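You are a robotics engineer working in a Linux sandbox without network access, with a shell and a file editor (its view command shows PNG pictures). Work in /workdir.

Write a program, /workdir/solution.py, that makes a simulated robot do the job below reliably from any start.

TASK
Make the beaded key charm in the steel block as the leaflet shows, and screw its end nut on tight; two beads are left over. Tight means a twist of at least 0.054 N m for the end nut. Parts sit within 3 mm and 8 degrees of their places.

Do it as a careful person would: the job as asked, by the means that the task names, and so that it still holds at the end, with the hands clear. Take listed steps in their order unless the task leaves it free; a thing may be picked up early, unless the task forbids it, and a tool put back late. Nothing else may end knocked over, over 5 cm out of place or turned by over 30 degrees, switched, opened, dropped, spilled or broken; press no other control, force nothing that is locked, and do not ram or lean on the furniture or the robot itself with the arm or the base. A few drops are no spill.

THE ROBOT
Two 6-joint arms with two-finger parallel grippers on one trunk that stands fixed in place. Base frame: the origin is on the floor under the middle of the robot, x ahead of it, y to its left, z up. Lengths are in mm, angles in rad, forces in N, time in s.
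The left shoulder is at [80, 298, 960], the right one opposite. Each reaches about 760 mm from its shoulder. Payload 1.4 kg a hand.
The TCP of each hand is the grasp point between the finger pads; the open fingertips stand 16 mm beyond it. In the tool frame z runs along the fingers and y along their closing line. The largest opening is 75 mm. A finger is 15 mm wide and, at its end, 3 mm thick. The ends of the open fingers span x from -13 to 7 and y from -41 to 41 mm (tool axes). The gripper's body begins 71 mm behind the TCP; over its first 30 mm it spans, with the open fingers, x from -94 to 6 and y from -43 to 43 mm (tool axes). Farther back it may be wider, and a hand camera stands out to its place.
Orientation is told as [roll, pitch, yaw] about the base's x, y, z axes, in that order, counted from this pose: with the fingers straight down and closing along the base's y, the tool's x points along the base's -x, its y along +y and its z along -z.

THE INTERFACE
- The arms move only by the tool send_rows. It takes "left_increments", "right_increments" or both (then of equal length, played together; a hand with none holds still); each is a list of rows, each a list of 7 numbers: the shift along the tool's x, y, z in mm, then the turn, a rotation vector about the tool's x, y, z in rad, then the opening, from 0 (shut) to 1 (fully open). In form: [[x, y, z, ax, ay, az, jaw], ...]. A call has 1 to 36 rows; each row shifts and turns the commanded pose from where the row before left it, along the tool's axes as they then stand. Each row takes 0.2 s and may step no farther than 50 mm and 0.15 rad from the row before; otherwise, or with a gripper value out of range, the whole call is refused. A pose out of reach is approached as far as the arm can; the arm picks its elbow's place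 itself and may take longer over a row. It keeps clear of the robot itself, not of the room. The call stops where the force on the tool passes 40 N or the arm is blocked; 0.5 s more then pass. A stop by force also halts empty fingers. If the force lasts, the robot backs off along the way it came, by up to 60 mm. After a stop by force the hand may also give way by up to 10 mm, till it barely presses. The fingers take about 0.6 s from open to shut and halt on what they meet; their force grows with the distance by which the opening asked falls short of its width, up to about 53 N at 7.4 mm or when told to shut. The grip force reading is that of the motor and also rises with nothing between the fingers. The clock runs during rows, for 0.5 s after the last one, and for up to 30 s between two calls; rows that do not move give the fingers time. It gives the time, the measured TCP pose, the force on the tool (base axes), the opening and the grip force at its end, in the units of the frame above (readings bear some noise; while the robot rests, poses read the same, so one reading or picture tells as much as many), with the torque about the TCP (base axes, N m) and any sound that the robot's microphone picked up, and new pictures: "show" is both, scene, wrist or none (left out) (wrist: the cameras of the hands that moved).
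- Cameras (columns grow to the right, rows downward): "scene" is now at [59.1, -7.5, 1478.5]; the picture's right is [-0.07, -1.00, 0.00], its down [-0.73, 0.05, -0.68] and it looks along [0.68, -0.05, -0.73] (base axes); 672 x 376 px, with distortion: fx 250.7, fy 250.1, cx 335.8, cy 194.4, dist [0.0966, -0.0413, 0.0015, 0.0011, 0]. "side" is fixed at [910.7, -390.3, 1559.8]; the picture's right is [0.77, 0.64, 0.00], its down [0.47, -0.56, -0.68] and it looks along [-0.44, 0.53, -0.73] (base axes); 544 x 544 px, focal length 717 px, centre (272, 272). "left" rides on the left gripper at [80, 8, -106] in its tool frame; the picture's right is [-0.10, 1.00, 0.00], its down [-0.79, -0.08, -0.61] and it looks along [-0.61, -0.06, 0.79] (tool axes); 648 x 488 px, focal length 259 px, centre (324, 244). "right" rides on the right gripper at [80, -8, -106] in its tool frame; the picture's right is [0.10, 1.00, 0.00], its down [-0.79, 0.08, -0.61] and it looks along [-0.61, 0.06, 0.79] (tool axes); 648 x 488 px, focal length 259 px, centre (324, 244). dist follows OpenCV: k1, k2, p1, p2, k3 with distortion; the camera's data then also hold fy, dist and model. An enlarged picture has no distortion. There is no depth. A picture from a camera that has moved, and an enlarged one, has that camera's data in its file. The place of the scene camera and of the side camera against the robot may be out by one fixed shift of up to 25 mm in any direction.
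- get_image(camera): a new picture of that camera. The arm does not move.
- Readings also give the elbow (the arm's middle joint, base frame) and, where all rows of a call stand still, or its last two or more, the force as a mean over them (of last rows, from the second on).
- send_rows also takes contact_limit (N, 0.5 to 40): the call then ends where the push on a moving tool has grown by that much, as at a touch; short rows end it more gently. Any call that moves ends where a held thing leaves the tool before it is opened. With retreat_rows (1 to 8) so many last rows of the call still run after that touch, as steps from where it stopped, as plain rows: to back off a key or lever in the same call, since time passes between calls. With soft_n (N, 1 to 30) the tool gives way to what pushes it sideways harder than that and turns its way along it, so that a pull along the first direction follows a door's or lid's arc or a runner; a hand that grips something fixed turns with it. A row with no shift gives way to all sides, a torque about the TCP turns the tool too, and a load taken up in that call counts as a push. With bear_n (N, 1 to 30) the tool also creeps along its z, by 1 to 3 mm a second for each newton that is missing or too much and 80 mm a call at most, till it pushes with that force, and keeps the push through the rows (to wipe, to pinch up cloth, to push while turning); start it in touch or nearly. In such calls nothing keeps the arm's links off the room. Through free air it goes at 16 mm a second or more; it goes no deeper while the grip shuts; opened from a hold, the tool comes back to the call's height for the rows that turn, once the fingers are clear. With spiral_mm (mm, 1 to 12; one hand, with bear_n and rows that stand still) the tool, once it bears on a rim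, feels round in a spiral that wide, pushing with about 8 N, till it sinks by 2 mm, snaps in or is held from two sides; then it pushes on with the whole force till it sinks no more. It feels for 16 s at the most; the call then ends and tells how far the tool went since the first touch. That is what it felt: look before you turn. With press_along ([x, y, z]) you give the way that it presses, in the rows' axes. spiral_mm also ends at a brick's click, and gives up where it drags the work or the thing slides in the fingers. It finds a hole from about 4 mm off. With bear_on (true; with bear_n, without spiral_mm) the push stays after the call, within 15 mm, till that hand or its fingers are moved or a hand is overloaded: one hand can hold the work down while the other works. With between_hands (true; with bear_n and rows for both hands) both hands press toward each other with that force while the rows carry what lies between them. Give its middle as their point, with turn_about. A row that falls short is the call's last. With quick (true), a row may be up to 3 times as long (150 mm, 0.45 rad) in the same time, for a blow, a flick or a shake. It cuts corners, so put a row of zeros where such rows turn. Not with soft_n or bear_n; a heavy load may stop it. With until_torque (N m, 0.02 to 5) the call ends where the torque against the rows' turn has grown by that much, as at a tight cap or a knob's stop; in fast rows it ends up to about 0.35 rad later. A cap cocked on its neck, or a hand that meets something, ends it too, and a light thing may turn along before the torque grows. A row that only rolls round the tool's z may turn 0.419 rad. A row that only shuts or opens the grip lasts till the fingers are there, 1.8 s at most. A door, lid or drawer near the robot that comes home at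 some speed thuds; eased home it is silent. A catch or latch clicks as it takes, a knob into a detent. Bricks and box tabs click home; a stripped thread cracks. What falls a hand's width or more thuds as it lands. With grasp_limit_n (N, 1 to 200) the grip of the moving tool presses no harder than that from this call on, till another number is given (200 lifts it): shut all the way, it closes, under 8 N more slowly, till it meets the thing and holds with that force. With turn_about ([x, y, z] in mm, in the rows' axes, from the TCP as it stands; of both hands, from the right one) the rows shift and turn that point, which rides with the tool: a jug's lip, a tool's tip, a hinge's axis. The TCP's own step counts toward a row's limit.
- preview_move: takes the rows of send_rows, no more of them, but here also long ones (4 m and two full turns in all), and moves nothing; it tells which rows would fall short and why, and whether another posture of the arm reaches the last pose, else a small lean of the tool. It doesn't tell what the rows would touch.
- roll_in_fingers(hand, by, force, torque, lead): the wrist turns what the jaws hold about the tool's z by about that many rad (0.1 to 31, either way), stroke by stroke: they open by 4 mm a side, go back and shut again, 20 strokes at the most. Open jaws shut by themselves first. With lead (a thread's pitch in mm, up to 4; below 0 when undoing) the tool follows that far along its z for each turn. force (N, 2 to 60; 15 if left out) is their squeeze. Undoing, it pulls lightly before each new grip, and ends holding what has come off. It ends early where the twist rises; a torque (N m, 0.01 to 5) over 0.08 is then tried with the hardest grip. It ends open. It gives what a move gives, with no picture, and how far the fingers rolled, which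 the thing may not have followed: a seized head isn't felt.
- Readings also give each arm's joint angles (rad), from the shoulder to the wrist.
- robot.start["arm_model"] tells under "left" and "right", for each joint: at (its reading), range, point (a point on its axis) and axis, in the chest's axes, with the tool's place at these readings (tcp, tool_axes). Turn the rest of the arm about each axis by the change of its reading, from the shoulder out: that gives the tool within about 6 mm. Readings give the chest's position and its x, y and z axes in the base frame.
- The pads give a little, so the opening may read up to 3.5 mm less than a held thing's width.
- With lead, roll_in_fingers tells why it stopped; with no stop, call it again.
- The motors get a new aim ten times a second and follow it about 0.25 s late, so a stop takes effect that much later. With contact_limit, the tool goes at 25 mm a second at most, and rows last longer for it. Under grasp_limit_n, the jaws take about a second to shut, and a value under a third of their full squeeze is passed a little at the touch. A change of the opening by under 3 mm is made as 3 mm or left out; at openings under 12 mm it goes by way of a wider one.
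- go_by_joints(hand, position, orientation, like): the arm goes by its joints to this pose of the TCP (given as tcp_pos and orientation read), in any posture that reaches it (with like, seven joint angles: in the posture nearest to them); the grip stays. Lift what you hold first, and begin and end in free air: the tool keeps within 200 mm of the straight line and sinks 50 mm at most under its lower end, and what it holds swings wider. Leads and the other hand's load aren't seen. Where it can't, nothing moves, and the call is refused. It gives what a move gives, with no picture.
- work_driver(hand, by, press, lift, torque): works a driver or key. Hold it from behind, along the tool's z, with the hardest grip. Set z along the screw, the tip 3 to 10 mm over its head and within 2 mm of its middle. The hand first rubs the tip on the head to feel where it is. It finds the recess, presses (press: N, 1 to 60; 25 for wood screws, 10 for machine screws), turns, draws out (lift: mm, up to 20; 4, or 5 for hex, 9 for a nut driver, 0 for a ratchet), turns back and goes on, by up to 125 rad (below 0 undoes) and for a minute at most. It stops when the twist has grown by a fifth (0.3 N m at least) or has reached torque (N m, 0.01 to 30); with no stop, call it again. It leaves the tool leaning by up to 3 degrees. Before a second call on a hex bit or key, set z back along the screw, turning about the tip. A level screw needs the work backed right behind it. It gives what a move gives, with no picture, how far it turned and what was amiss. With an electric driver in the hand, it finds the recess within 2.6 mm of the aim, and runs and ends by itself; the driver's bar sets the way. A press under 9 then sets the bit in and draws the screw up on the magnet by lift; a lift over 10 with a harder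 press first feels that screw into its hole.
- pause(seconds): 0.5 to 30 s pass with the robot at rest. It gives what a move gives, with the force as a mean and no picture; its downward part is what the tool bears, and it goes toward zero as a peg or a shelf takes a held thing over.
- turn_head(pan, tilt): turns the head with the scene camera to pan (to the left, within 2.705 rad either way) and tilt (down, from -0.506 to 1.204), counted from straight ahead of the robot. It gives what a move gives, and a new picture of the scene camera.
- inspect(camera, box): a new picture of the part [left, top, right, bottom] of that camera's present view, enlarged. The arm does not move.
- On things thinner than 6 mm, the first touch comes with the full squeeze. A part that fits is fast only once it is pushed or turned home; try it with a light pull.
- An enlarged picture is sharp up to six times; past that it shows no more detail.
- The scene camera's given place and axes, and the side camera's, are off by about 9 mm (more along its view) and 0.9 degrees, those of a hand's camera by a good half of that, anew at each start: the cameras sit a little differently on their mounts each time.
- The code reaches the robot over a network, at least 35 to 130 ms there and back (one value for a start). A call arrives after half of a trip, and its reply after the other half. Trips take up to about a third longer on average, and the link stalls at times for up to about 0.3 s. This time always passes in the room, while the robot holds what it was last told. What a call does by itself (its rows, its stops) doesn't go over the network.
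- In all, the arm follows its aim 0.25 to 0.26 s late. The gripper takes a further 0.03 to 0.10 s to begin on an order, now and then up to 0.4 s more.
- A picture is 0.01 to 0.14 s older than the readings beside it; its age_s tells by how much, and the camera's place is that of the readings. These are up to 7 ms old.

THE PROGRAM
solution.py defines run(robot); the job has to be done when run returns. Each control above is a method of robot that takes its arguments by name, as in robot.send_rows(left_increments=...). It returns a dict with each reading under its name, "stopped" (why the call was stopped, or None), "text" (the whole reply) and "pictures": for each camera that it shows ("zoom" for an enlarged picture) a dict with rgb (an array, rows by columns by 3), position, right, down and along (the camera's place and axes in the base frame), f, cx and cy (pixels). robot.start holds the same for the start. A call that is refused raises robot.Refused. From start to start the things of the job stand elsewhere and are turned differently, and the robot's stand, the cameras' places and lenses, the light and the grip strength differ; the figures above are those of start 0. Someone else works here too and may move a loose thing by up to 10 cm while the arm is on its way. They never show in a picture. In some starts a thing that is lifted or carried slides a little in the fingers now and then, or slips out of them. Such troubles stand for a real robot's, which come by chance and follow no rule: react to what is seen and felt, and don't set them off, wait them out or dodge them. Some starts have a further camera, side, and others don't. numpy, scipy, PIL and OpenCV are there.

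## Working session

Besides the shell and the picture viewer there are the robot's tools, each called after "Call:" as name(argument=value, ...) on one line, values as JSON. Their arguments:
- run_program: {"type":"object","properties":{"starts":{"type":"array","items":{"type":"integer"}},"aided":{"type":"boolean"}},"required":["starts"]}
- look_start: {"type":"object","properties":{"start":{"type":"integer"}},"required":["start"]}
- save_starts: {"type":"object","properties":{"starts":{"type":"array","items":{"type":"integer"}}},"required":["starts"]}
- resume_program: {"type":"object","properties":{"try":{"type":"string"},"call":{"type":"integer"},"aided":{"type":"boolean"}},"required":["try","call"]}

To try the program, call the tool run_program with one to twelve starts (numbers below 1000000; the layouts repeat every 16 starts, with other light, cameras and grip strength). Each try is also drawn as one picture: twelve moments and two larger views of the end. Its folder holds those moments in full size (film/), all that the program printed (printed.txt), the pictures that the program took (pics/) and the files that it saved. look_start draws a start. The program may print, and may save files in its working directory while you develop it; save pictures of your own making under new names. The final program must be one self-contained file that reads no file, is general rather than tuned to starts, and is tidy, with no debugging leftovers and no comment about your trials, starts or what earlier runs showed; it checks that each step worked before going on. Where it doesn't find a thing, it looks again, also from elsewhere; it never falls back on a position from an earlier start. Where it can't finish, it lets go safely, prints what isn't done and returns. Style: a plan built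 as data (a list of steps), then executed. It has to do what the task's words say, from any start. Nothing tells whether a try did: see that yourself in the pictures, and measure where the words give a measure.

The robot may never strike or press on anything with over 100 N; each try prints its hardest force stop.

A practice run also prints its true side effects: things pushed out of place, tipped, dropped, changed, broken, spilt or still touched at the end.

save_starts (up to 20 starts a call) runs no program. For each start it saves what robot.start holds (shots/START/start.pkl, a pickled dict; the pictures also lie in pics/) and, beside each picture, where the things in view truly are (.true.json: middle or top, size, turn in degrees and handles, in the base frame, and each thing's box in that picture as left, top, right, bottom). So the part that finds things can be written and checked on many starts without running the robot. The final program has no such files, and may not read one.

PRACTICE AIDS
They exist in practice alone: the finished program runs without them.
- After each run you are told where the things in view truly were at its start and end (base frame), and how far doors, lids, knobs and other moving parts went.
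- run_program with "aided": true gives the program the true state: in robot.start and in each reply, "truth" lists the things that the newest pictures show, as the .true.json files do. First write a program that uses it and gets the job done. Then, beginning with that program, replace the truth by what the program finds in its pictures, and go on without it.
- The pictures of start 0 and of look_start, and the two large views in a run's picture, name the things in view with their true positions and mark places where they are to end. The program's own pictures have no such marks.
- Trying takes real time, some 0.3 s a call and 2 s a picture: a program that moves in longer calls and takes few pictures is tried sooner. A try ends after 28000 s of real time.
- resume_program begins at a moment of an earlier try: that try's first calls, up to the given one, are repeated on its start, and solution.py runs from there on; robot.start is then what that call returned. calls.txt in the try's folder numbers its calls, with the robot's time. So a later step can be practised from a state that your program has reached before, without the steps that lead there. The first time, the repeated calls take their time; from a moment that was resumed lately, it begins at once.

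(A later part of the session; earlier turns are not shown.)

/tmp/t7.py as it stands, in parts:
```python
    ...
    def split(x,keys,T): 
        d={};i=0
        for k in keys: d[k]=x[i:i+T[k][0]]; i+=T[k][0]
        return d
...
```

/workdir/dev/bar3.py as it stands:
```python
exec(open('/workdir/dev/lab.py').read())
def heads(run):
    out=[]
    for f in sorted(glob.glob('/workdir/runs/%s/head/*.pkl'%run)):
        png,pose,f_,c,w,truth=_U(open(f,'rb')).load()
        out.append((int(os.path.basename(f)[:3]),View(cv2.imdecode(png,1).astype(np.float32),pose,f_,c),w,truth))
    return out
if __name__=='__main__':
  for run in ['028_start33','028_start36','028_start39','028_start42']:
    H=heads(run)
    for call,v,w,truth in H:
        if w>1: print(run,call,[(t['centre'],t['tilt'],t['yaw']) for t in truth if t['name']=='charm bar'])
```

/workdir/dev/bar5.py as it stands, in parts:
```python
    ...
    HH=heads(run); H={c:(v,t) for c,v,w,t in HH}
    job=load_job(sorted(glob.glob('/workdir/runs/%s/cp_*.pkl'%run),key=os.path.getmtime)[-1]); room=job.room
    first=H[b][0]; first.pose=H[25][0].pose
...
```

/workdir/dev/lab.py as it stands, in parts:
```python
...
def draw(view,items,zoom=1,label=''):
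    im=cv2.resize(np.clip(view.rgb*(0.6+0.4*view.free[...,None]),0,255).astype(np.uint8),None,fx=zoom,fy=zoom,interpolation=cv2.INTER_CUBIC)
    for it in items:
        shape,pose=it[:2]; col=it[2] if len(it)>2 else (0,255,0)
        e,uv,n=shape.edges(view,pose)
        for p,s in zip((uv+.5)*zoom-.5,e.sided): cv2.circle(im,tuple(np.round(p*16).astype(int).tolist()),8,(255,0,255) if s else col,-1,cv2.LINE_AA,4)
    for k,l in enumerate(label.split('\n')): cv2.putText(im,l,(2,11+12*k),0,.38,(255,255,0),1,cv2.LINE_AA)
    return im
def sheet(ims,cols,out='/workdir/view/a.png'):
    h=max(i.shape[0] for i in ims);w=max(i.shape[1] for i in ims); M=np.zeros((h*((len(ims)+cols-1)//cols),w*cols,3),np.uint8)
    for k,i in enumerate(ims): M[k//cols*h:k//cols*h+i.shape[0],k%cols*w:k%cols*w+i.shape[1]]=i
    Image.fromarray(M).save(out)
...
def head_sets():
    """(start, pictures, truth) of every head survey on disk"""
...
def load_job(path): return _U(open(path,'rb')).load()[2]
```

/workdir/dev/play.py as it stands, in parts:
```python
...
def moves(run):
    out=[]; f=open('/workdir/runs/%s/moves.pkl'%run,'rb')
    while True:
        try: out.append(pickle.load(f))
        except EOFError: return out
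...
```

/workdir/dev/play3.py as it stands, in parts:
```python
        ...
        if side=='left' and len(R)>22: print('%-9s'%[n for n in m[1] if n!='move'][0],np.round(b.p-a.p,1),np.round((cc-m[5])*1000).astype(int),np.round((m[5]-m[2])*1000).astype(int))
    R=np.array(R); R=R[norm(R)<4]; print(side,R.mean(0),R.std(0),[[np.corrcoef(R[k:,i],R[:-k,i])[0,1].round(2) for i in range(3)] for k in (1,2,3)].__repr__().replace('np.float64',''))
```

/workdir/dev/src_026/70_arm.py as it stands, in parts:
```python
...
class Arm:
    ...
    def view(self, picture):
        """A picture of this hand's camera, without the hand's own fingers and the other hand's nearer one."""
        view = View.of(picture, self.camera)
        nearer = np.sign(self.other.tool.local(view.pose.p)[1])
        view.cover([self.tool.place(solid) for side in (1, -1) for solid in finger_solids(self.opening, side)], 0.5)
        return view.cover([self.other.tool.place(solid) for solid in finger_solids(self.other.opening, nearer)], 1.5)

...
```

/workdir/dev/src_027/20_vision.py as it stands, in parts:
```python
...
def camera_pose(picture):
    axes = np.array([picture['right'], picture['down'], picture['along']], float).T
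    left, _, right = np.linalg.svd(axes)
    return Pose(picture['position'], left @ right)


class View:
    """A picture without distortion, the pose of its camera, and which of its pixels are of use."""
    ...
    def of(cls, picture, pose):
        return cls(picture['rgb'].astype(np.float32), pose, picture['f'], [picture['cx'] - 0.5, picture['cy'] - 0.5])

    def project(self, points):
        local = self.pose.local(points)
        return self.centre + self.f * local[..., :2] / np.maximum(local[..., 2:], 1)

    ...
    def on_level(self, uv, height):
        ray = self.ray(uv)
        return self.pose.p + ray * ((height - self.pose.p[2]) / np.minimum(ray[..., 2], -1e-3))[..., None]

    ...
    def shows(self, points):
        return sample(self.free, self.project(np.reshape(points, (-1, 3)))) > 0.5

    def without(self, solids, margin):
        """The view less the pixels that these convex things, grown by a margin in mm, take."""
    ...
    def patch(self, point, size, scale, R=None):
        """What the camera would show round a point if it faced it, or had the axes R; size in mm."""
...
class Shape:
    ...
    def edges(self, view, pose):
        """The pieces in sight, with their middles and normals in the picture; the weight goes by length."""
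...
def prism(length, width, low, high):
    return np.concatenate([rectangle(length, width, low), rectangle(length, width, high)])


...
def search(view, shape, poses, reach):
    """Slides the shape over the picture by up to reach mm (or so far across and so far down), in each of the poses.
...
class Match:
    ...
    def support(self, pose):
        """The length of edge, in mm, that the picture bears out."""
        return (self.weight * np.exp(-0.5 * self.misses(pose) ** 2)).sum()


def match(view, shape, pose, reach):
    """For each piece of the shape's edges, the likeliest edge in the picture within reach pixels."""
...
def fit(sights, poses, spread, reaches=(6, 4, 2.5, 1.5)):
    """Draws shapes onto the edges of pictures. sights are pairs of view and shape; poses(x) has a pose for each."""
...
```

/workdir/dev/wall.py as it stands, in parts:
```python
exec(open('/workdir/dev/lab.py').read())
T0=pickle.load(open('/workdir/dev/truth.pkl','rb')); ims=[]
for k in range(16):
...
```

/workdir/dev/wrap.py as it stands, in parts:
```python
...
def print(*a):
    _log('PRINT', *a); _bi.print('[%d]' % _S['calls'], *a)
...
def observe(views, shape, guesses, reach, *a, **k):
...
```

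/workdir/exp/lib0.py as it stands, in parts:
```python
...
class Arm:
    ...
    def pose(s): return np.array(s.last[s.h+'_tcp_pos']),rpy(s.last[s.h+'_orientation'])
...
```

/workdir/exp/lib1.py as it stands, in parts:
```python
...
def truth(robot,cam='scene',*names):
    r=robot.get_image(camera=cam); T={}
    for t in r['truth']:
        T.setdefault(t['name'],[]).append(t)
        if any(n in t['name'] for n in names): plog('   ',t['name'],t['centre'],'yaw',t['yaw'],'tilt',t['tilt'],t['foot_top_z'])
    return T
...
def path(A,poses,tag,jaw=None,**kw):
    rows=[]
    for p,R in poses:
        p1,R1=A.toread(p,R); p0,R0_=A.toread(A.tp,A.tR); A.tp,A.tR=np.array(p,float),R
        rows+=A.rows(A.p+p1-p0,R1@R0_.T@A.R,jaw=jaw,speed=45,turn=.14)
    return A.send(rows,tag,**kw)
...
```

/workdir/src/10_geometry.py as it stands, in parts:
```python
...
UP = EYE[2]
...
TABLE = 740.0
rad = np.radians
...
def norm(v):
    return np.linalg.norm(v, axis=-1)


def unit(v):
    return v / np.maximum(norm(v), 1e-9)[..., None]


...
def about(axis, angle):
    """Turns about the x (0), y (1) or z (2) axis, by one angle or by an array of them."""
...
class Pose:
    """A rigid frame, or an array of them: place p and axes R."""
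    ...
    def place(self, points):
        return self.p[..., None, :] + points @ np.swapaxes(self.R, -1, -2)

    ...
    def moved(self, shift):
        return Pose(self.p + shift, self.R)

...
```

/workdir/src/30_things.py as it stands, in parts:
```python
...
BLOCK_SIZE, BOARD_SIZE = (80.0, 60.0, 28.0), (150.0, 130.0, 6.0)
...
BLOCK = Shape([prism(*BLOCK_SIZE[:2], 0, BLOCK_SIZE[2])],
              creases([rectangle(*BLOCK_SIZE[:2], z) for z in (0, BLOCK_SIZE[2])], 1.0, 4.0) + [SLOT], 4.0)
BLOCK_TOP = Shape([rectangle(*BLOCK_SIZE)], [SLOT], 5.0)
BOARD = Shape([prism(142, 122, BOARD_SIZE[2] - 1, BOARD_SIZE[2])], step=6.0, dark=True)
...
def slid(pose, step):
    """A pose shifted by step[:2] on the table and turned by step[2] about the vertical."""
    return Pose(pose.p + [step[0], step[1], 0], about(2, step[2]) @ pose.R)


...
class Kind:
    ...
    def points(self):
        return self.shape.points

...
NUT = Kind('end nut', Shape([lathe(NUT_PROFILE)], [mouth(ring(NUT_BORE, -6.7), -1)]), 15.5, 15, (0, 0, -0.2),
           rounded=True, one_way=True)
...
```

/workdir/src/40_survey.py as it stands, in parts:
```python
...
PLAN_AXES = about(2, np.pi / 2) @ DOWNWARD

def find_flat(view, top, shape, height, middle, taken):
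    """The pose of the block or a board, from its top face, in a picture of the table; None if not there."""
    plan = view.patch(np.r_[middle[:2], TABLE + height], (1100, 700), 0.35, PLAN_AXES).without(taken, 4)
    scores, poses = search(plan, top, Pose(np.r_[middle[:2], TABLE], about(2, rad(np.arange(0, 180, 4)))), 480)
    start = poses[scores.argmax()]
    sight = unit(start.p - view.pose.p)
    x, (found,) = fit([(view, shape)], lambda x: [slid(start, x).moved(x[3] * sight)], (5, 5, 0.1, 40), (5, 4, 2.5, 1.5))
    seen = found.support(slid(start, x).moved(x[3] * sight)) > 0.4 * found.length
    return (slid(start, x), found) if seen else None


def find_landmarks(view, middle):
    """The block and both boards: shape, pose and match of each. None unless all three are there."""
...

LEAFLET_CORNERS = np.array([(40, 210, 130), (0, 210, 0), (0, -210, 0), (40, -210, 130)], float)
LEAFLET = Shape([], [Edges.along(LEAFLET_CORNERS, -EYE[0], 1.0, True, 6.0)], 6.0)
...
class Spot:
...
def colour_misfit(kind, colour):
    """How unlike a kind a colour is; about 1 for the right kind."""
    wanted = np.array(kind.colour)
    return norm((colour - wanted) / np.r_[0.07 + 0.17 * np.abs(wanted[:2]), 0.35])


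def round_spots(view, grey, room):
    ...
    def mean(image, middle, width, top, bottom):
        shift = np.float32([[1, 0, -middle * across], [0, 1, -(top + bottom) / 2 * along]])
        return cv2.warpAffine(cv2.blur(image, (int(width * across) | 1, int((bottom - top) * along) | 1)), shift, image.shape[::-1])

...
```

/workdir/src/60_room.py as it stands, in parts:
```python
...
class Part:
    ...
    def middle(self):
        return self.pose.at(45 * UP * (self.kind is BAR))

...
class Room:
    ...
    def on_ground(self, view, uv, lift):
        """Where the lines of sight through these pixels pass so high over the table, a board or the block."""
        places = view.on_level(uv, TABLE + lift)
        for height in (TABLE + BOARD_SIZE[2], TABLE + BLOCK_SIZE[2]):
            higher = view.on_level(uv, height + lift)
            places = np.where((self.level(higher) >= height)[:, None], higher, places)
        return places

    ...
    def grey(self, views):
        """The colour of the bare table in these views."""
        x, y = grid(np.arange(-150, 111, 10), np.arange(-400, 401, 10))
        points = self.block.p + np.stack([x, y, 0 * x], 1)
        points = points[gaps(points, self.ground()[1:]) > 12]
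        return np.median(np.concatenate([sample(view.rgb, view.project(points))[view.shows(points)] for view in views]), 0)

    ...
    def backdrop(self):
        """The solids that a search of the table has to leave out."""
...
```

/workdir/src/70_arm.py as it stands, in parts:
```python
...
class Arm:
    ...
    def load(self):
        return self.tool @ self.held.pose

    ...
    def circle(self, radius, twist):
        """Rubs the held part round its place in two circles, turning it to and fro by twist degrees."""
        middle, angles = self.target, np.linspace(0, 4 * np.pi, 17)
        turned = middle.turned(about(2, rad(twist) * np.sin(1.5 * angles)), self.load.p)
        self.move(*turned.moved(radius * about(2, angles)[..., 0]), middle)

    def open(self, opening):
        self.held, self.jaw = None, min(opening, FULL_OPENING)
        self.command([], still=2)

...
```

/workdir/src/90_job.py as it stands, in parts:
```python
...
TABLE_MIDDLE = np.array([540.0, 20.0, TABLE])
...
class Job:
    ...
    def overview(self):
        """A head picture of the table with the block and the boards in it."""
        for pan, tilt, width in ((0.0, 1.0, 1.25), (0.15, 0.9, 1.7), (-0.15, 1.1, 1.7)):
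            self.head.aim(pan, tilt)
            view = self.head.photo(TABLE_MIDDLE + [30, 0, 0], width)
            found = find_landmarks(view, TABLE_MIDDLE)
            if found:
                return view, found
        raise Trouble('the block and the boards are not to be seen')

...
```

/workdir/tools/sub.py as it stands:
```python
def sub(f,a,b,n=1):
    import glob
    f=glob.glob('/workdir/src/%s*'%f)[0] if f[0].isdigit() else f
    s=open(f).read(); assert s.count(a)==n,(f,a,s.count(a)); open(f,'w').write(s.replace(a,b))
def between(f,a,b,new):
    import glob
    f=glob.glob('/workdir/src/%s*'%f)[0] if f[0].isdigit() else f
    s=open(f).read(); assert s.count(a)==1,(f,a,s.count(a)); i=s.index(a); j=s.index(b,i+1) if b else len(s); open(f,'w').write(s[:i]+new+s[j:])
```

View /workdir/view/a.png

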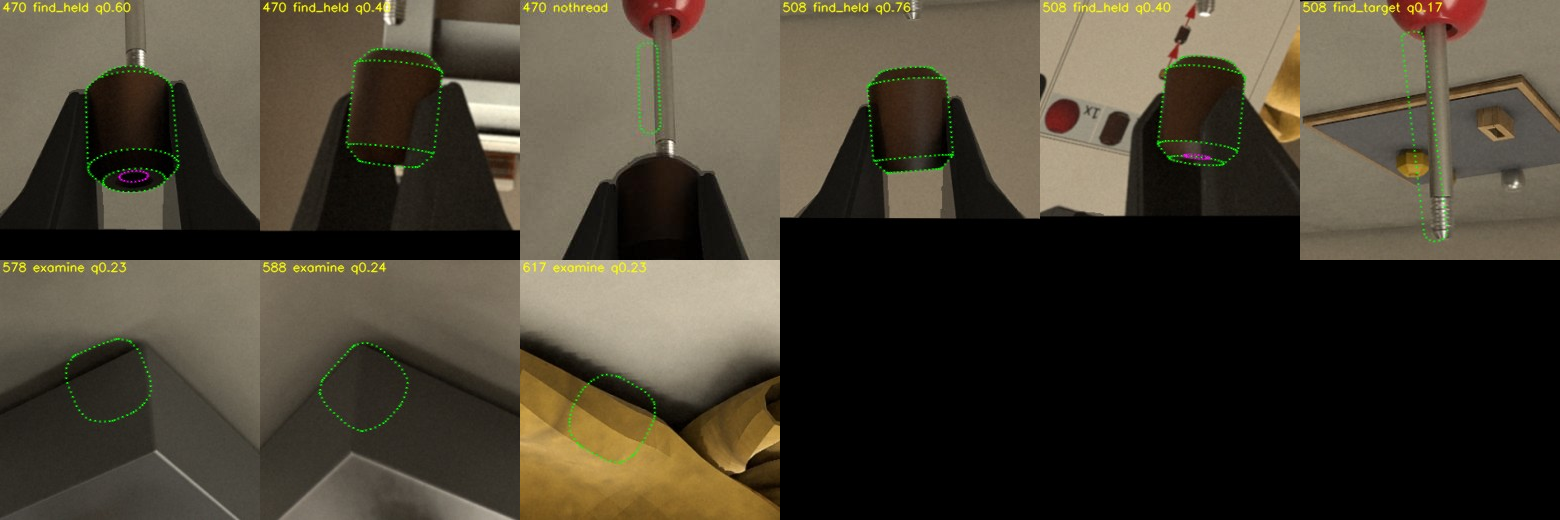

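```bash
cd /workdir && cat > /tmp/a.py <<'E'
exec(open('/workdir/dev/lab.py').read())
f=open('runs/029_start62/moves.pkl','rb'); M=[]
while True:
    try: M.append(pickle.load(f))
    except EOFError: break
for i,m in enumerate(M):
    if 'back_off' in m[1]: print(m[0],m[1],m[2],m[3],m[4],m[5]); print('prev',M[i-1][5],M[i-2][0],M[i-2][5])
E
python /tmp/a.py; grep -E "survey |PRINT" runs/029_start62/log.txt | tr -s ' ' | tr -d "'(" | awk '$1>500' | cut -c1-330 | head -20;  grep -A12 "^ 197" runs/029_start58/log.txt | grep survey | tr -s ' ' | tr -d "'(" | cut -c1-420; grep -E "survey |PRINT" runs/029_start59/log.txt | tr -s ' ' | tr -d "'(" | awk '$1>420 && $1<520' | cut -c1-330
```

```text
right ['move', 'shift', 'back_off'] [ 0.42  1.02 -0.66 -0.89  0.42  0.65] [[ 0.46  1.01 -0.71 -0.86  0.49  0.63]] [ 0.46  1.01 -0.71 -0.85  0.5   0.63] [ 0.43  1.03 -0.7  -0.82  0.41  0.66]
prev [-0.6   0.31  0.36 -1.45  0.06  0.04] right [ 0.42  1.02 -0.66 -0.89  0.42  0.65]
right ['move', 'shift', 'back_off'] [ 0.36  1.11 -0.7  -0.89  0.9   0.95] [[ 0.36  1.09 -0.76 -0.81  0.9   0.95]] [ 0.36  1.09 -0.77 -0.81  0.9   0.95] [ 0.36  1.1  -0.76 -0.81  0.91  0.95]
prev [-0.79  0.34  0.45 -1.6   0.44  0.44] right [ 0.36  1.11 -0.7  -0.89  0.9   0.95]
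left ['move', 'shift', 'back_off'] [-0.51  0.96 -0.87 -0.65 -0.21 -0.47] [[-0.51  1.08 -1.21 -0.42 -0.21 -0.47]] [-0.51  1.04 -1.07 -0.47 -0.21 -0.47] [-0.51  1.04 -1.07 -0.47 -0.21 -0.47]
prev [-0.51  0.96 -0.87 -0.65 -0.21 -0.47] right [ 0.19  0.97 -0.78 -0.45  0.99  1.22]
 508 746 PRINT thread the walnut barrel bead: the rod is not made out from both hands
 509 751 r park<park<survey 18 at [ 235.5 -440.4 1001.3] yl 0 0 lag [-0.5 0.4 -1.3] [ 0.2 0.4 -0.3] o 38.5 0 F [ 0.2 -0.9 2.8] Mz 0.10
 510 755 l park<park<survey 17 at [447.8 439.4 880.4] yl -0 -1 lag [ 1.5 0.6 -0.4] [ 0.3 -0.6 0.2] o 15.0 9 F [4.2 1.5 0.5] Mz -0.01
 517 755 survey [brass, 518, -397, 751, 0), end n, 533, 55, 750, 128), blue , 556, 159, 755, 0), yello, 504, -349, 753, 0)] strays []
 578 837 PRINT start the end nut: the end nut is not where it was seen
 579 842 l park<park<survey 18 at [ 233.7 439.3 1000.7] yl -0 0 lag [ 1.3 0.7 -0.7] [-0.1 0.3 0.2] o 30.8 0 F [ 1.2 -0.4 0.6] Mz 0.01
 586 842 survey [end n, 534, -10, 749, 127), blue , 556, 159, 755, 0), yello, 505, -349, 753, 0)] strays []
 588 851 PRINT start the end nut: the end nut is not where it was seen
 589 856 r park<park<survey 18 at [ 234.9 -439. 1000.2] yl -0 0 lag [ 0.1 -1. -0.2] [ 0.1 0.1 -0.1] o 31.1 0 F [ 0.1 1.7 -3.4] Mz -0.02
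 596 856 survey [blue , 556, 159, 755, 0), yello, 505, -349, 753, 0)] strays []
 615 879 survey [end n, 793, 444, 749, 127), blue , 560, 158, 754, 0), yello, 504, -349, 754, 0)] strays []
 617 889 PRINT start the end nut: the end nut is not where it was seen
 618 893 l park<park<survey 16 at [ 233.7 439.9 1000.3] yl 0 0 lag [ 1.3 0.1 -0.3] [ 0.1 0.4 -0.1] o 30.8 0 F [ 1.6 -0.2 0.6] Mz 0.01
 625 893 survey [blue , 556, 159, 755, 0), yello, 504, -349, 754, 0)] strays []
 644 918 survey [end n, 584, 59, 749, 38), blue , 558, 159, 755, 0), yello, 504, -349, 754, 0)] strays []
 648 931 PRINT start the end nut: the end nut is not where it was seen
 649 936 l park<park<survey 17 at [ 234.4 439.1 1000.4] yl -0 0 lag [ 0.6 0.9 -0.4] [ 0.3 0.1 -0. ] o 30.8 0 F [-2.7 -2.3 -2.2] Mz -0.10
 656 936 survey [blue , 556, 159, 755, 0), yello, 504, -349, 754, 0)] strays []
 675 959 survey [blue , 560, 157, 754, 0), yello, 505, -349, 753, 0)] strays []
 675 959 PRINT start the end nut: the end nut is not to be found
 198 343 r park<park<survey 17 at [ 234.8 -439.7 999.8] yl 0 -0 lag [ 0.2 -0.3 0.2] [-0.2 -0. 0.1] o 28.8 0 F [ 0. 0.7 -2.1] Mz -0.03
 199 347 l park<park<survey 13 at [235.1 438.3 999.2] yl -0 0 lag [-0.1 1.7 0.8] [0.1 0. 0.1] o 74.9 0 F [ 0.2 -1.4 -0.7] Mz 0.02
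 206 347 survey [brass, 849, 303, 747, 25), birch, 753, 155, 750, 77), teal , 741, 44, 751, 90), white, 677, 253, 752, 52), red b, 843, 237, 749, 29), walnu, 845, 267, 751, 34), brass, 722, 43, 748, 51), end n, 823, 46, 748, 90), blue , 485, 161, 754, 0)] strays [[769.9 44.6 748. ]
 213 347 survey [brass, 849, 301, 747, 23), birch, 753, 155, 751, 77), teal , 743, 44, 750, 90), white, 830, -97, 751, 41), red b, 843, 237, 750, 29), walnu, 846, 268, 751, 52), brass, 722, 43, 748, 51), end n, 823, 46, 748, 90), blue , 485, 161, 755, 0)] strays [[769.9 44.6 748. ]
 421 638 PRINT thread the round red bead: the right arm was stopped: stopped in row 30 right hand): the arm was blocked; the commanded pose is now the measured one
 422 641 l park<park<survey 14 at [454.6 439. 874.9] yl -1 -1 lag [-0.4 1. 5.1] [ 0.6 -0.7 0.4] o 17.3 14 F [ 0. -0.5 -1.2] Mz -0.01
 429 641 survey [walnu, 467, 386, 750, 0), brass, 605, 171, 745, 0), end n, 581, -113, 755, 73), blue , 567, 251, 755, 0), yello, 512, -67, 753, 0)] strays []
 489 710 PRINT thread the brass spacer bead: no hand can get hold of the brass spacer bead
 490 714 l park<park<survey 15 at [ 235.8 439. 1002. ] yl 0 0 lag [-0.8 1. -2. ] [-0.3 0.1 0.3] o 21.8 0 F [ 0.9 -0.7 0.1] Mz 0.01
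 491 719 r park<park<survey 19 at [ 240.3 -433.2 998.8] yl 2 0 lag [-5.3 -6.8 1.2] [ 0.3 0.2 -2.3] o 30.9 0 F [5.4 5. 1.6] Mz 0.02
 498 719 survey [brass, 605, 171, 745, 0), end n, 581, -113, 755, 73), blue , 567, 251, 755, 0), yello, 512, -67, 754, 0)] strays []
 500 727 PRINT thread the brass spacer bead: no hand can get hold of the brass spacer bead
 501 732 l park<park<survey 16 at [235.5 439.9 999.5] yl 0 0 lag [-0.5 0.1 0.5] [-0. 0.1 -0.2] o 21.8 0 F [2.8 0.4 1. ] Mz 0.02
 508 732 survey [brass, 605, 171, 745, 0), end n, 581, -113, 755, 73), blue , 567, 251, 754, 0), yello, 512, -67, 753, 0)] strays []
```

```bash
cd /workdir && cat > /tmp/a.py <<'E'
__name__='x'; exec(open('/workdir/dev/bar3.py').read())
H=heads('029_start58'); v=[v for c,v,w,t in H if c>=199 and w>1][0]
f=find_landmarks(v,TABLE_MIDDLE); print([x[1].p for x in f])
ims=[draw(v,[(s,p) for s,p,_ in f])]
job=load_job('runs/029_start62/cp_586.pkl'); room=job.room
H=heads('029_start62'); ov=[v for c,v,w,t in H if c>=596 and w>1][0]; grey=room.grey([ov]); nut=np.array([564,-408,753.])
for c,v,w,t in H:
    if 597<=c<=615 and w<1 and v.shows(nut)[0]:
        sp=[s for s in round_spots(v.without(room.backdrop(),2),grey,room) if norm(s.place-nut)<25]
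        print(c,v.project(nut),[(s.place,s.roundness,s.colour) for s in sp]); ims.append(draw(v,[],1,str(c)))
        for s in sp: print(observe([s.view], NUT.shape, Pose(s.place, NUT.turns), 3, tries=2).quality, colour_misfit(NUT,s.colour))
sheet(ims,2)
E
python /tmp/a.py
```

```text
[array([705.78, -46.85, 740.  ]), array([ 331.14, -205.4 ,  740.  ]), array([445.13, 210.6 , 740.  ])]
600 [655.72 281.84] []
603 [615.1   21.27] []
605 [209.72 275.21] []
607 [115.37   7.82] []
```

View /workdir/view/a.png

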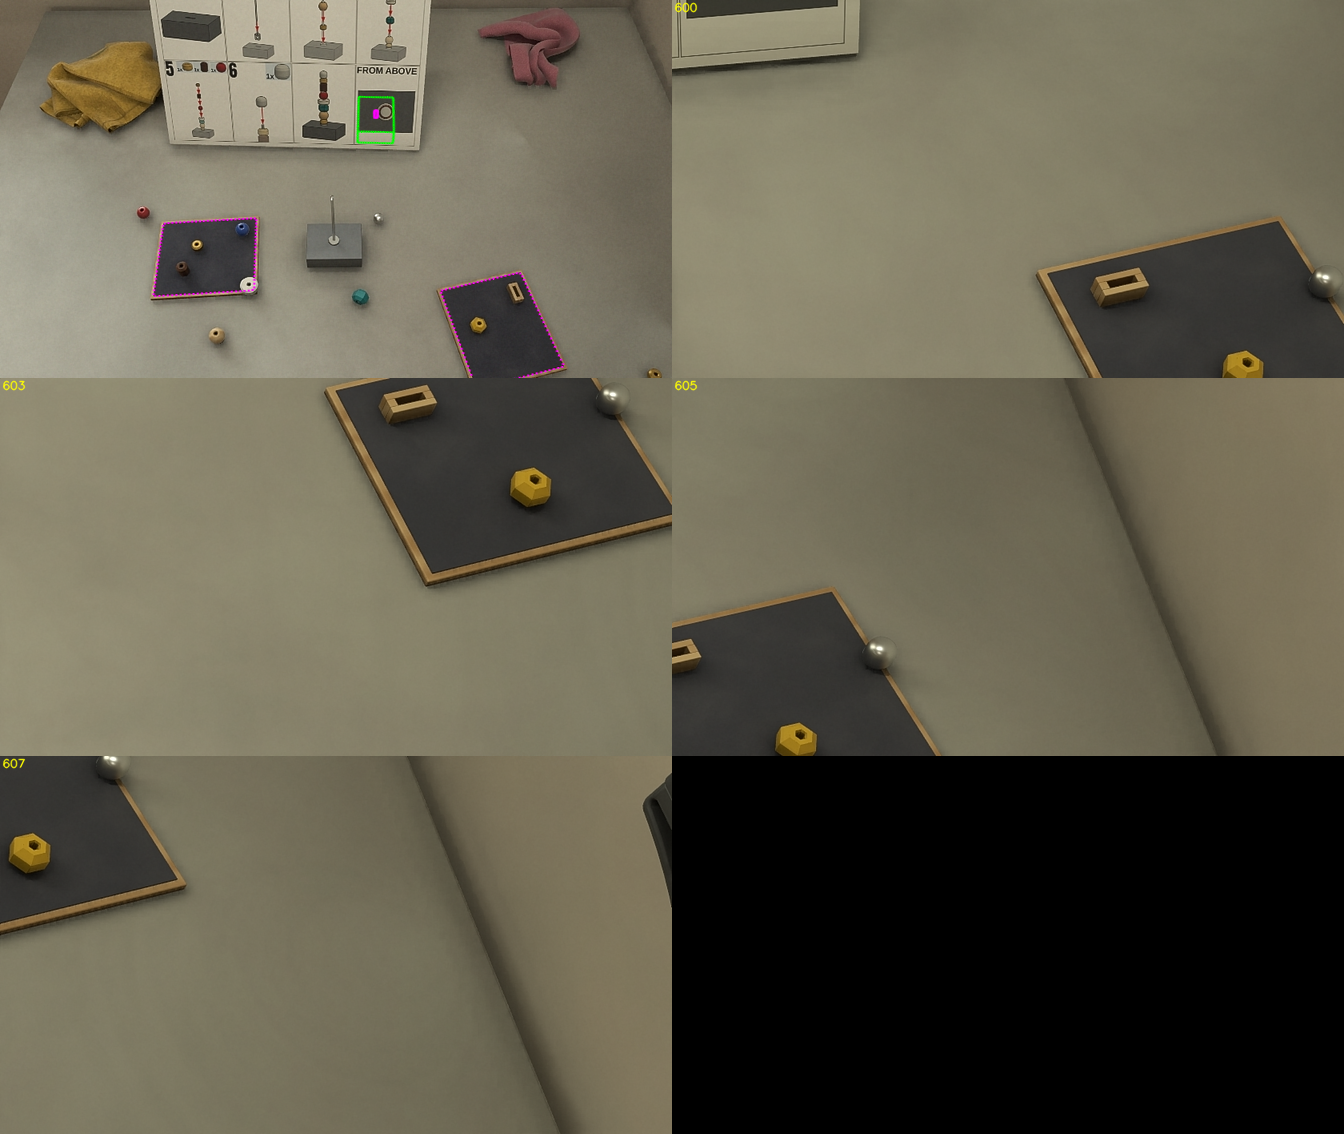

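```bash
cd /workdir && cat > /tmp/e.py <<'E'
exec(open('tools/sub.py').read())
between('40','''    scores, poses = search(plan, top, Pose(np.r_[middle[:2], TABLE]''','def find_landmarks(','''    found = []
    for _ in range(3):
        scores, poses = search(plan, top, Pose(np.r_[middle[:2], TABLE], about(2, rad(np.arange(0, 180, 4)))), (480, 300))
        start = poses[scores.argmax()]
        sight = unit(start.p - view.pose.p)
        x, (edges,) = fit([(view, shape)], lambda x: [slid(start, x).moved(x[3] * sight)], (5, 5, 0.1, 40), (5, 4, 2.5, 1.5))
        found.append((edges.support(slid(start, x).moved(x[3] * sight)) / max(edges.length, 100), slid(start, x), edges))
        if found[-1][0] > 0.6:
            break
        plan = plan.without([start.place(shape.points)], 8)
    share, *best = max(found, key=lambda candidate: candidate[0])
    DBG.append([round(f[0],2) for f in found])
    return best if share > 0.4 else None


''')
E
python /tmp/e.py; cat > /tmp/a.py <<'E'
__name__='x'; exec(open('/workdir/dev/bar3.py').read())
for run in sorted(os.listdir('runs')):
    if not os.path.isdir('runs/%s/head'%run): continue
    last=None
    for c,v,w,t in heads(run):
        if w<1: continue
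        key=str([(x['centre']) for x in t])
        if key==last: continue
        last=key; DBG=[]; f=find_landmarks(v,TABLE_MIDDLE); b=[x['centre'] for x in t if 'block' in x['name']]
        print(run[4:],c,*DBG,f and np.round(f[0][1].p[:2]-b[0][:2]) if b else f and f[0][1].p,end=' | ')
    print()
E
python /tmp/a.py | sed 's/np.float64//g; s/[()]//g; s/start//g' | cut -c1-520
```

```text
33 4 [0.86] [0.85] [0.73] [583.03 -45.64 740.  ] | 33 53 [0.88] [0.87] [0.74] [558.16 -32.19 740.  ] | 33 64 [0.87] [0.83] [0.74] [558.17 -32.23 740.  ] | 
36 4 [0.91] [0.91] [0.7] [467.6   30.45 740.  ] | 36 52 [0.92] [0.91] [0.6] [465.41  25.28 740.  ] | 36 63 [0.92] [0.91] [0.59, 0.31, 0.26] [465.39  25.26 740.  ] | 
39 2 [0.89] [0.86] [0.62] [515.82 -38.65 740.  ] | 39 42 [0.91] [0.86] [0.72] [514.07 -27.71 740.  ] | 39 66 [0.91] [0.86] [0.72] [514.07 -27.61 740.  ] | 39 80 [0.91] [0.85] [0.72] [514.08 -27.68 740.  ] | 
42 4 [0.9] [0.84] [0.65] [479.65  20.02 740.  ] | 42 47 [0.91] [0.83] [0.63] [461.52  21.05 740.  ] | 42 64 [0.91] [0.83] [0.63] [461.53  21.09 740.  ] | 42 98 [0.91] [0.83] [0.63] [461.56  21.08 740.  ] | 42 150 [0.91] [0.82] [0.67] [461.55  20.9  740.  ] | 42 181 [0.91] [0.84] [0.66] [461.56  20.85 740.  ] | 42 192 [0.91] [0.84] [0.66] [461.56  20.86 740.  ] | 
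49 4 [0.83] [0.85] [0.64] [587.96 -42.06 740.  ] | 49 51 [0.81] [0.86] [0.7] [-5. -3.] | 49 64 [0.85] [0.74] [0.7] [-5. -3.] | 49 99 [0.86] [0.89] [0.7] [-5. -3.] | 49 120 [0.86] [0.89] [0.69] [557.04 -34.34 740.  ] | 
52 4 [0.9] [0.91] [0.55, 0.29, 0.33] [478.27  26.12 740.  ] | 52 54 [0.91] [0.92] [0.58, 0.26, 0.32] [466.6   24.77 740.  ] | 52 68 [0.91] [0.92] [0.57, 0.27, 0.33] [466.62  24.8  740.  ] | 52 110 [0.92] [0.92] [0.49, 0.26, 0.33] [466.63  24.83 740.  ] | 52 245 [0.91] [0.92] [0.45, 0.26, 0.33] [466.56  24.74 740.  ] | 52 284 [0.92] [0.92] [0.45, 0.26, 0.32] [466.56  24.83 740.  ] | 52 297 [0.91] [0.92] [0.46, 0.25, 0.32] [466.53  24.73 740.  ] | 52 323 [0.92] [0.92] [0.44, 0.25, 0.32] [466.56  24.83 740.  ] | 52 33
55 4 [0.86] [0.89] [0.69] [524.29 -24.92 740.  ] | 55 53 [0.91] [0.85] [0.61] [2. 9.] | 55 97 [0.9] [0.85] [0.53, 0.38, 0.32] [514.37 -23.37 740.  ] | 55 195 [0.9] [0.89] [0.51, 0.38, 0.32] [514.41 -23.28 740.  ] | 55 263 [0.9] [0.89] [0.54, 0.37, 0.32] [514.4  -23.39 740.  ] | 55 413 [0.91] [0.91] [0.49, 0.37, 0.32] [514.25 -23.69 740.  ] | 
56 4 [0.9] [0.81] [0.73] [442.6   58.04 740.  ] | 56 51 [0.92] [0.83] [0.71] [465.82  66.85 740.  ] | 56 65 [0.92] [0.83] [0.71] [465.85  66.82 740.  ] | 56 107 [0.92] [0.83] [0.62] [465.81  67.01 740.  ] | 56 253 [0.9] [0.92] [0.6, 0.48, 0.3] [465.7  67.1 740. ] | 56 281 [0.9] [0.92] [0.61] [465.67  67.18 740.  ] | 56 376 [0.93] [0.93] [0.61] [465.59  67.08 740.  ] | 
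58 4 [0.91] [0.85] [0.69] [450.36  20.5  740.  ] | 58 51 [0.86] [0.91] [0.73] [456.13  20.96 740.  ] | 58 65 [0.91] [0.86] [0.7] [456.01  21.67 740.  ] | 58 78 [0.92] [0.86] [0.71] [456.06  21.59 740.  ] | 58 91 [0.92] [0.86] [0.71] [456.06  21.61 740.  ] | 58 104 [0.92] [0.86] [0.72] [456.16  21.66 740.  ] | 58 117 [0.85] [0.92] [0.72] [456.16  21.76 740.  ] | 58 131 [0.86] [0.91] [0.71] [456.13  21.85 740.  ] | 58 145 [0.85] [0.91] [0.72] [456.16  22.03 740.  ] | 58 159 [0.85] [0.91] [0.71] [456.19  22.02 740.  ]
59 4 [0.9] [0.81] [0.63] [573.32 118.69 740.  ] | 59 48 [0.91] [0.82] [0.71] [563.92 116.81 740.  ] | 59 135 [0.91] [0.82] [0.54, 0.47, 0.56] [270.25  89.6  740.  ] | 59 231 [0.91] [0.87] [0.57, 0.48, 0.34] [564.02 117.01 740.  ] | 59 297 [0.91] [0.92] [0.55, 0.47, 0.32] [ 2. -2.] | 59 311 [0.91] [0.92] [0.57, 0.28, 0.49] [563.94 116.46 740.  ] | 59 377 [0.91] [0.9] [0.6] [564.03 116.6  740.  ] | 59 423 [0.91] [0.92] [0.59, 0.45, 0.33] [ 2. -1.] | 59 492 [0.92] [0.91] [0.58, 0.47, 0.56] [564.08 117.58 740.  ] | 59 
61 4 [0.85] [0.83] [0.7] [468.68 119.1  740.  ] | 61 25 [0.86] [0.85] [0.65] [-6. -3.] | 61 51 [0.86] [0.86] [0.61] [-6. -3.] | 61 64 [0.86] [0.86] [0.63] [455.87 114.87 740.  ] | 61 77 [0.86] [0.86] [0.61] [455.87 115.17 740.  ] | 61 90 [0.86] [0.85] [0.61] [455.86 115.09 740.  ] | 61 103 [0.86] [0.85] [0.63] [455.79 114.9  740.  ] | 61 116 [0.86] [0.86] [0.62] [455.83 115.09 740.  ] | 61 129 [0.86] [0.86] [0.62] [455.85 115.18 740.  ] | 61 142 [0.86] [0.86] [0.64] [455.76 114.94 740.  ] | 61 155 [0.86] [0.85] [0.
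62 4 [0.88] [0.86] [0.7] [595.07  25.63 740.  ] | 62 54 [0.91] [0.87] [0.72] [559.02  22.21 740.  ] | 62 67 [0.91] [0.87] [0.72] [559.03  22.28 740.  ] | 62 107 [0.91] [0.87] [0.72] [559.    22.23 740.  ] | 62 152 [0.91] [0.87] [0.64] [559.02  22.17 740.  ] | 62 345 [0.93] [0.87] [0.63] [558.95  22.16 740.  ] | 62 372 [0.93] [0.87] [0.62] [558.94  22.18 740.  ] | 62 474 [0.93] [0.87] [0.63] [558.94  22.11 740.  ] | 62 511 [0.93] [0.87] [0.63] [-3.  4.] | 62 580 [0.93] [0.87] [0.63] [558.95  22.09 740.  ] | 
```

```bash
cd /workdir && cat > /tmp/e.py <<'E'
exec(open('tools/sub.py').read())
between('40','def find_flat(','LEAFLET_CORNERS =','''def find_flat(view, top, shape, near, reach):
    """The block or a board within reach mm of a place, from its top face: shape, pose and match. None if not there."""
    plan = view.patch(near + top.points[:, 2].max() * UP, 2 * np.array(reach) + 200, 0.35, PLAN_AXES)
    scores, poses = search(plan, top, Pose(near, about(2, rad(np.arange(0, 180, 4)))), reach)
    start = poses[scores.argmax()]
    sight = unit(start.p - view.pose.p)
    x, (found,) = fit([(view, shape)], lambda x: [slid(start, x).moved(x[3] * sight)], (5, 5, 0.1, 40), (5, 4, 2.5, 1.5))
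    seen = found.support(slid(start, x).moved(x[3] * sight)) > 0.33 * max(found.length, 100)
    return (shape, slid(start, x), found) if seen else None


def find_landmarks(view, middle, block_near=None):
    """The block and both boards; at first the block is sought between the boards. None unless all three are there."""
    boards = []
    for _ in range(2):
        boards.append(find_flat(view, BOARD, BOARD, middle, (480, 280)))
        if boards[-1] is None:
            return None
        view = view.without([boards[-1][1].place(prism(*BOARD_SIZE[:2], 0, BOARD_SIZE[2]))], 1) if len(boards) < 2 else view
    near = (boards[0][1].p + boards[1][1].p) / 2 if block_near is None else block_near
    block = find_flat(view, BLOCK_TOP, BLOCK, near, (120, 120))
    return block and [block, *boards]


''')
sub('40','''        boards.append(find_flat(view, BOARD, BOARD, middle, (480, 280)))
        if boards[-1] is None:
            return None
        view = view.without([boards[-1][1].place(prism(*BOARD_SIZE[:2], 0, BOARD_SIZE[2]))], 1) if len(boards) < 2 else view
''','''        rest = view.without([pose.place(BOARD.points) for _, pose, _ in boards], 8)
        boards.append(find_flat(rest, BOARD, BOARD, middle, (480, 280)))
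        if boards[-1] is None:
            return None
''')
sub('90','found = find_landmarks(view, TABLE_MIDDLE)','found = find_landmarks(view, TABLE_MIDDLE, self.room.block.p if self.room.landmarks else None)')
E
python /tmp/e.py; cat > /tmp/a.py <<'E'
__name__='x'; exec(open('/workdir/dev/bar3.py').read())
B={1:(562,-32),4:(462,18),7:(512,-32),10:(462,18),8:(462,68),11:(562,118),13:(462,118),14:(562,18),0:(512,68),2:(562,18),3:(462,-32),6:(512,18),9:(512,18),5:None,12:None}
for run in sorted(os.listdir('runs')):
    if not os.path.isdir('runs/%s/head'%run): continue
    last=None; b=B[int(run.split('start')[1])%16]; print(run,end=' ')
    for c,v,w,t in heads(run):
        if w<1: continue
        key=str([(x['centre']) for x in t])
        if key==last: continue
        last=key; f=find_landmarks(v,TABLE_MIDDLE,np.r_[b,740.]+[50,-60,0] if c>30 else None)
        print(f and (f[0][1].p[:2]-b).astype(int),end='')
    print()
for k,P,T in head_sets():
    v=View.of(P[0],camera_pose(P[0])); f=find_landmarks(v,TABLE_MIDDLE); print(k,f and [x[1].p[:2].astype(int).tolist() for x in f],end='; ')
E
python /tmp/a.py | tr -s ' ' | cut -c1-900
```

```text
028_start33 [ 21 -13][-3 0][-3 0]
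028_start36 [ 5 12][3 7][3 7]
028_start39 [ 3 -6][2 4][2 4][2 4]
028_start42 [17 2][0 3][0 3][0 3][0 2][0 2][0 2]
029_start49 [25 -9][-5 -2][-5 -2][-4 -2][-4 -2]
029_start52 [16 8][4 6][4 6][4 6][ -45 -135][ -45 -135][ -45 -135][ -45 -135][ -45 -134][ -45 -134][ -45 -135]
029_start55 [12 7][2 8][2 9][2 8][2 8][2 8]
029_start56 [-19 -9][ 3 -1][ 3 -1][3 0][ -48 -142][3 0][ -48 -142]
029_start58 [-11 2][-5 2][-5 3][-5 3][-5 3][-5 3][-5 3][-5 3][-5 4][-5 4][-5 4]
029_start59 [11 0][ 1 -1][ 1 -1][ 1 -1][ 1 -1][ 1 -1][ 1 -1][ 1 -1][ 1 -1][ 1 -1][ 1 -1][ 1 -1][ 1 -1]
029_start61 [6 0][-6 -3][-6 -3][-6 -3][-6 -2][-6 -3][-6 -3][-6 -2][-6 -2][-6 -3][-6 -3][-6 -2][-6 -3]
029_start62 [33 7][-2 4][-2 4][-2 4][-2 4][-3 4][-3 4][-3 4][-3 4][-3 4]
3 [[509, -26], [488, 157], [488, -210]]; 11 [[566, 99], [543, -78], [534, 282]]; 12 [[524, 81], [505, -101], [502, 260]]; 5 [[534, 91], [508, 276], [519, -94]]; 6 [[521, -9], [514, -189], [453, 177]]; 0 None; 11 None; 13 [[450, 258], [443, 303], [501, 163]]; 2 [[478, 188], [531, 170], [652, 174]]; 4 None; 5 None; 6 None; 9 None; 
```

```bash
cd /workdir && cat > /tmp/e.py <<'E'
exec(open('tools/sub.py').read())
between('40','''    boards = []
    for _ in range(2):''','LEAFLET_CORNERS =','''    boards = []
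    for _ in range(2):
        board = find_flat(view, BOARD, BOARD, middle, (480, 280), boards)
        if board is None:
            return None
        boards.append(board)
    near = (boards[0][1].p + boards[1][1].p) / 2 if block_near is None else block_near
    block = find_flat(view, BLOCK_TOP, BLOCK, near, (120, 120), boards)
    return block and [block, *boards]


''')
sub('40','def find_flat(view, top, shape, near, reach):','def find_flat(view, top, shape, near, reach, boards):')
sub('40','''    scores, poses = search(plan, top, Pose(near,''','''    plan = plan.without([pose.place(prism(*BOARD_SIZE[:2], 0, BOARD_SIZE[2])) for _, pose, _ in boards], 4)
    scores, poses = search(plan, top, Pose(near,''')
E
python /tmp/e.py; python /tmp/a.py | tr -s ' ' | cut -c1-200
cat > dev/nut_spot.py <<'E'
__name__='x'; exec(open('/workdir/dev/bar3.py').read())
T0=pickle.load(open('/workdir/dev/truth.pkl','rb'))
def glint(patch):
    g=cv2.GaussianBlur(np.log(patch.rgb.mean(-1)+25),(0,0),0.7)
    k=np.zeros((9,9),np.uint8); cv2.circle(k,(4,4),4,1,1)
    return (g-cv2.dilate(g,k))*cv2.erode(patch.free,np.ones((9,9)))
for run in sorted(os.listdir('runs')):
    if not os.path.isdir('runs/%s/head'%run): continue
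    job=load_job(sorted(glob.glob('/workdir/runs/%s/cp_*.pkl'%run),key=lambda f:int(f.split('_')[-1][:-4]))[2]); room=job.room
    H=heads(run); lo,hi=(597,615) if run.endswith('62') else (20,34)
    nut=np.array([564,-408,753.]) if run.endswith('62') else [t['centre'] for t in T0[int(run.split('start')[1])%16] if 'nut' in t['name']]
    if not len(nut): nut=[p.pose.p for p in room.parts if p.kind is NUT]
    nut=np.ravel(nut); ov=[v for c,v,w,t in H if c>=lo and w>1][0]; grey=room.grey([ov]); print(run,end=' ')
    others=[]
    for c,v,w,t in H:
        if lo<=c<=hi and w==0.42:
            v=v.without(room.backdrop(),2); patch = v.patch(v.on_level(np.array(v.free.shape[::-1]) / 2, TABLE), 520, 1.0); G=glint(patch)
            y,x=np.nonzero((G==cv2.dilate(G,np.ones((15,15))))&(G>0.06)); P=room.on_ground(patch,np.stack([x,y],1),8)
            sp=round_spots(v,grey,room)
            for p,g in zip(P,G[y,x]):
                if norm(p-nut)<16: print('NUT g%.2f'%g,['r%.2f'%s.roundness for s in sp if norm(s.place-nut)<16],end=' ')
                elif all(norm(p-q.pose.p)>16 for q in room.parts): others.append(round(float(g),2))
    print(' others',sorted(others)[::-1][:8])
E
python dev/nut_spot.py
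```

```text
028_start33 [ 21 -13][-3 0][-3 0]
028_start36 [ 5 12][3 7][3 7]
028_start39 [ 3 -6][2 4][2 4][2 4]
028_start42 [17 2][0 3][0 3][0 3][0 2][0 2][0 2]
029_start49 [25 -9][-5 -2][-5 -2][-4 -2][-4 -2]
029_start52 [16 8][4 6][4 6][4 6][4 6][4 6][4 6][4 7][4 7][4 6][4 6]
029_start55 [12 7][2 8][2 9][2 8][2 8][2 8]
029_start56 [-19 -9][ 3 -1][ 3 -1][3 0][3 0][3 0][3 0]
029_start58 [-11 2][-5 2][-5 3][-5 3][-5 3][-5 3][-5 3][-5 3][-5 4][-5 4][-5 4]
029_start59 [11 0][ 1 -1][ 1 -1][ 1 -1][ 1 -1][ 1 -1][ 1 -1][ 1 -1][ 1 -1][ 1 -1][ 1 -1][ 1 -1][ 1 -1]
029_start61 [6 0][-6 -3][-6 -3][-6 -3][-6 -2][-6 -3][-6 -3][-6 -2][-6 -2][-6 -3][-6 -3][-6 -2][-6 -3]
029_start62 [33 7][-2 4][-2 4][-2 4][-2 4][-3 4][-3 4][-3 4][-3 4][-3 4]
3 [[509, -26], [488, 157], [488, -210]]; 11 [[566, 99], [543, -78], [534, 282]]; 12 [[524, 81], [505, -101], [502, 260]]; 5 [[534, 91], [508, 276], [519, -94]]; 6 [[521, -9], [514, -189], [453, 177]];
028_start33 Traceback (most recent call last):
  File "/workdir/dev/nut_spot.py", line 21, in <module>
    if norm(p-nut)<16: print('NUT g%.2f'%g,['r%.2f'%s.roundness for s in sp if norm(s.place-nut)<16],end=' ')
            ~^~~~
ValueError: operands could not be broadcast together with shapes (3,) (6,) 
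```

```bash
cd /workdir && sed -i 's/nut=np.ravel(nut);/nut=np.ravel(nut)[:3];/' dev/nut_spot.py && python dev/nut_spot.py
```

```text
028_start33  others [0.14, 0.09, 0.07, 0.06]
028_start36 NUT g0.08 ['r0.25', 'r0.19']  others [0.06]
028_start39  others [0.1, 0.09, 0.09, 0.06]
028_start42  others [0.07, 0.07, 0.06]
029_start49  others [0.09, 0.07, 0.07]
029_start52 NUT g0.06 ['r0.25', 'r0.22']  others []
029_start55  others [0.09, 0.07, 0.07]
029_start56  others [0.08, 0.07]
029_start58 NUT g0.07 ['r0.26'] NUT g0.09 ['r0.23', 'r0.22']  others [0.1, 0.09, 0.06]
029_start59  others [0.41, 0.32, 0.18, 0.14, 0.12, 0.12, 0.08, 0.07]
029_start61  others [0.24, 0.16, 0.15, 0.09, 0.07, 0.07, 0.07, 0.06]
029_start62 NUT g0.13 [] NUT g0.22 [] NUT g0.10 []  others [0.12, 0.11, 0.1, 0.07, 0.07]
```

```bash
cd /workdir && cat > dev/nut_spot.py <<'E'
__name__='x'; exec(open('/workdir/dev/bar3.py').read())
def gleam(patch,g0=0.03,r0=1.5,r1=6.5):
    du,dv,level=patch.slopes; gu,gv=du[...,0]/level,dv[...,0]/level; n=np.hypot(gu,gv)+g0
    y,x=np.mgrid[-7:8,-7:8].astype(np.float32); r=np.hypot(x,y); w=((r>r0)&(r<r1))/np.maximum(r,1)**2; w/=(w*r).sum()
    return -(cv2.filter2D(gu/n,-1,x*w)+cv2.filter2D(gv/n,-1,y*w))
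ims=[]
for run in sorted(os.listdir('runs')):
    if not os.path.isdir('runs/%s/head'%run): continue
    job=load_job(sorted(glob.glob('/workdir/runs/%s/cp_*.pkl'%run),key=lambda f:int(f.split('_')[-1][:-4]))[3 if run[-2:] in('59','61') else 2]); room=job.room
    H=heads(run)
    for lo,hi,nut in [(22,34,[p.pose.p for p in room.parts if p.kind is NUT][0])]+[(597,615,np.array([561,-404,753.]))]*run.endswith('62'):
        ov=[v for c,v,w,t in H if c>=lo and w>1][0]; grey=room.grey([ov]); print(run,end=' ')
        others=[];oth=[]
        for c,v,w,t in H:
            if lo<=c<=hi and w==0.42:
                v=v.without(room.backdrop(),2); patch = v.patch(v.on_level(np.array(v.free.shape[::-1]) / 2, TABLE), 520, 1.0); G=gleam(patch)
                y,x=np.nonzero((G==cv2.dilate(G,np.ones((15,15))))&(G>0.1)); P=room.on_ground(patch,np.stack([x,y],1),8)
                sp=round_spots(v,grey,room)
                for p,g in zip(P,G[y,x]):
                    if norm(p-nut)<10: print('NUT g%.2f'%g,*['r%.2f'%s.roundness for s in sp if norm(s.place-nut)<10],end=' '); ims.append(cv2.resize(v.patch(nut,40,3).rgb.astype(np.uint8),(100,100)))
                    elif all(norm(p-q.pose.p)>16 for q in room.parts) and lo<100: others.append(round(float(g),2))
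                oth+=[round(float(s.roundness),2) for s in sp if all(norm(s.place-q.pose.p)>16 for q in room.parts) and lo<100]
        print(' others',sorted(others)[::-1][:5],sorted(oth)[::-1][:5])
sheet(ims,10)
E
python dev/nut_spot.py
```

```text
028_start33 NUT g0.72 r0.10 NUT g0.75 r0.09  others [0.48, 0.47, 0.47, 0.46, 0.46] [0.18, 0.17, 0.16, 0.15]
028_start36 NUT g0.74 r0.18  others [0.45, 0.44, 0.43, 0.42, 0.42] [0.16, 0.15, 0.15, 0.15, 0.07]
028_start39 NUT g0.85 r0.30 NUT g0.87 r0.29  others [0.47, 0.45, 0.45, 0.44, 0.44] [0.16, 0.15, 0.15, 0.14]
028_start42 NUT g0.69 r0.13 NUT g0.72 r0.12  others [0.47, 0.46, 0.46, 0.45, 0.45] [0.16, 0.16, 0.16, 0.15, 0.08]
029_start49 NUT g0.81 r0.09 NUT g0.82 r0.09  others [0.47, 0.46, 0.46, 0.45, 0.44] [0.16, 0.15, 0.13, 0.13]
029_start52 NUT g0.68 r0.20  others [0.48, 0.46, 0.45, 0.43, 0.43] [0.16, 0.15, 0.15, 0.15, 0.07]
029_start55 NUT g0.88 r0.33 NUT g0.89 r0.33  others [0.48, 0.47, 0.44, 0.44, 0.43] [0.14, 0.14, 0.14, 0.14]
029_start56 NUT g0.83 r0.24  others [0.52, 0.49, 0.48, 0.48, 0.47] [0.15, 0.15, 0.15, 0.14]
029_start58 NUT g0.83 r0.16 NUT g0.80 r0.11  others [0.47, 0.46, 0.45, 0.44, 0.44] [0.15, 0.15, 0.13, 0.12, 0.07]
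029_start59 NUT g0.89 r0.34 NUT g0.90 r0.32  others [0.5, 0.49, 0.47, 0.47, 0.46] [0.15, 0.15, 0.14, 0.13, 0.09]
029_start61 NUT g0.75 r0.09  others [0.49, 0.47, 0.46, 0.45, 0.44] [0.15, 0.14, 0.12, 0.12]
029_start62 NUT g0.27 r0.16 NUT g0.25 r0.16  others [0.78, 0.75, 0.48, 0.48, 0.47] [0.16, 0.15, 0.09, 0.09, 0.09]
029_start62  others [] []
```

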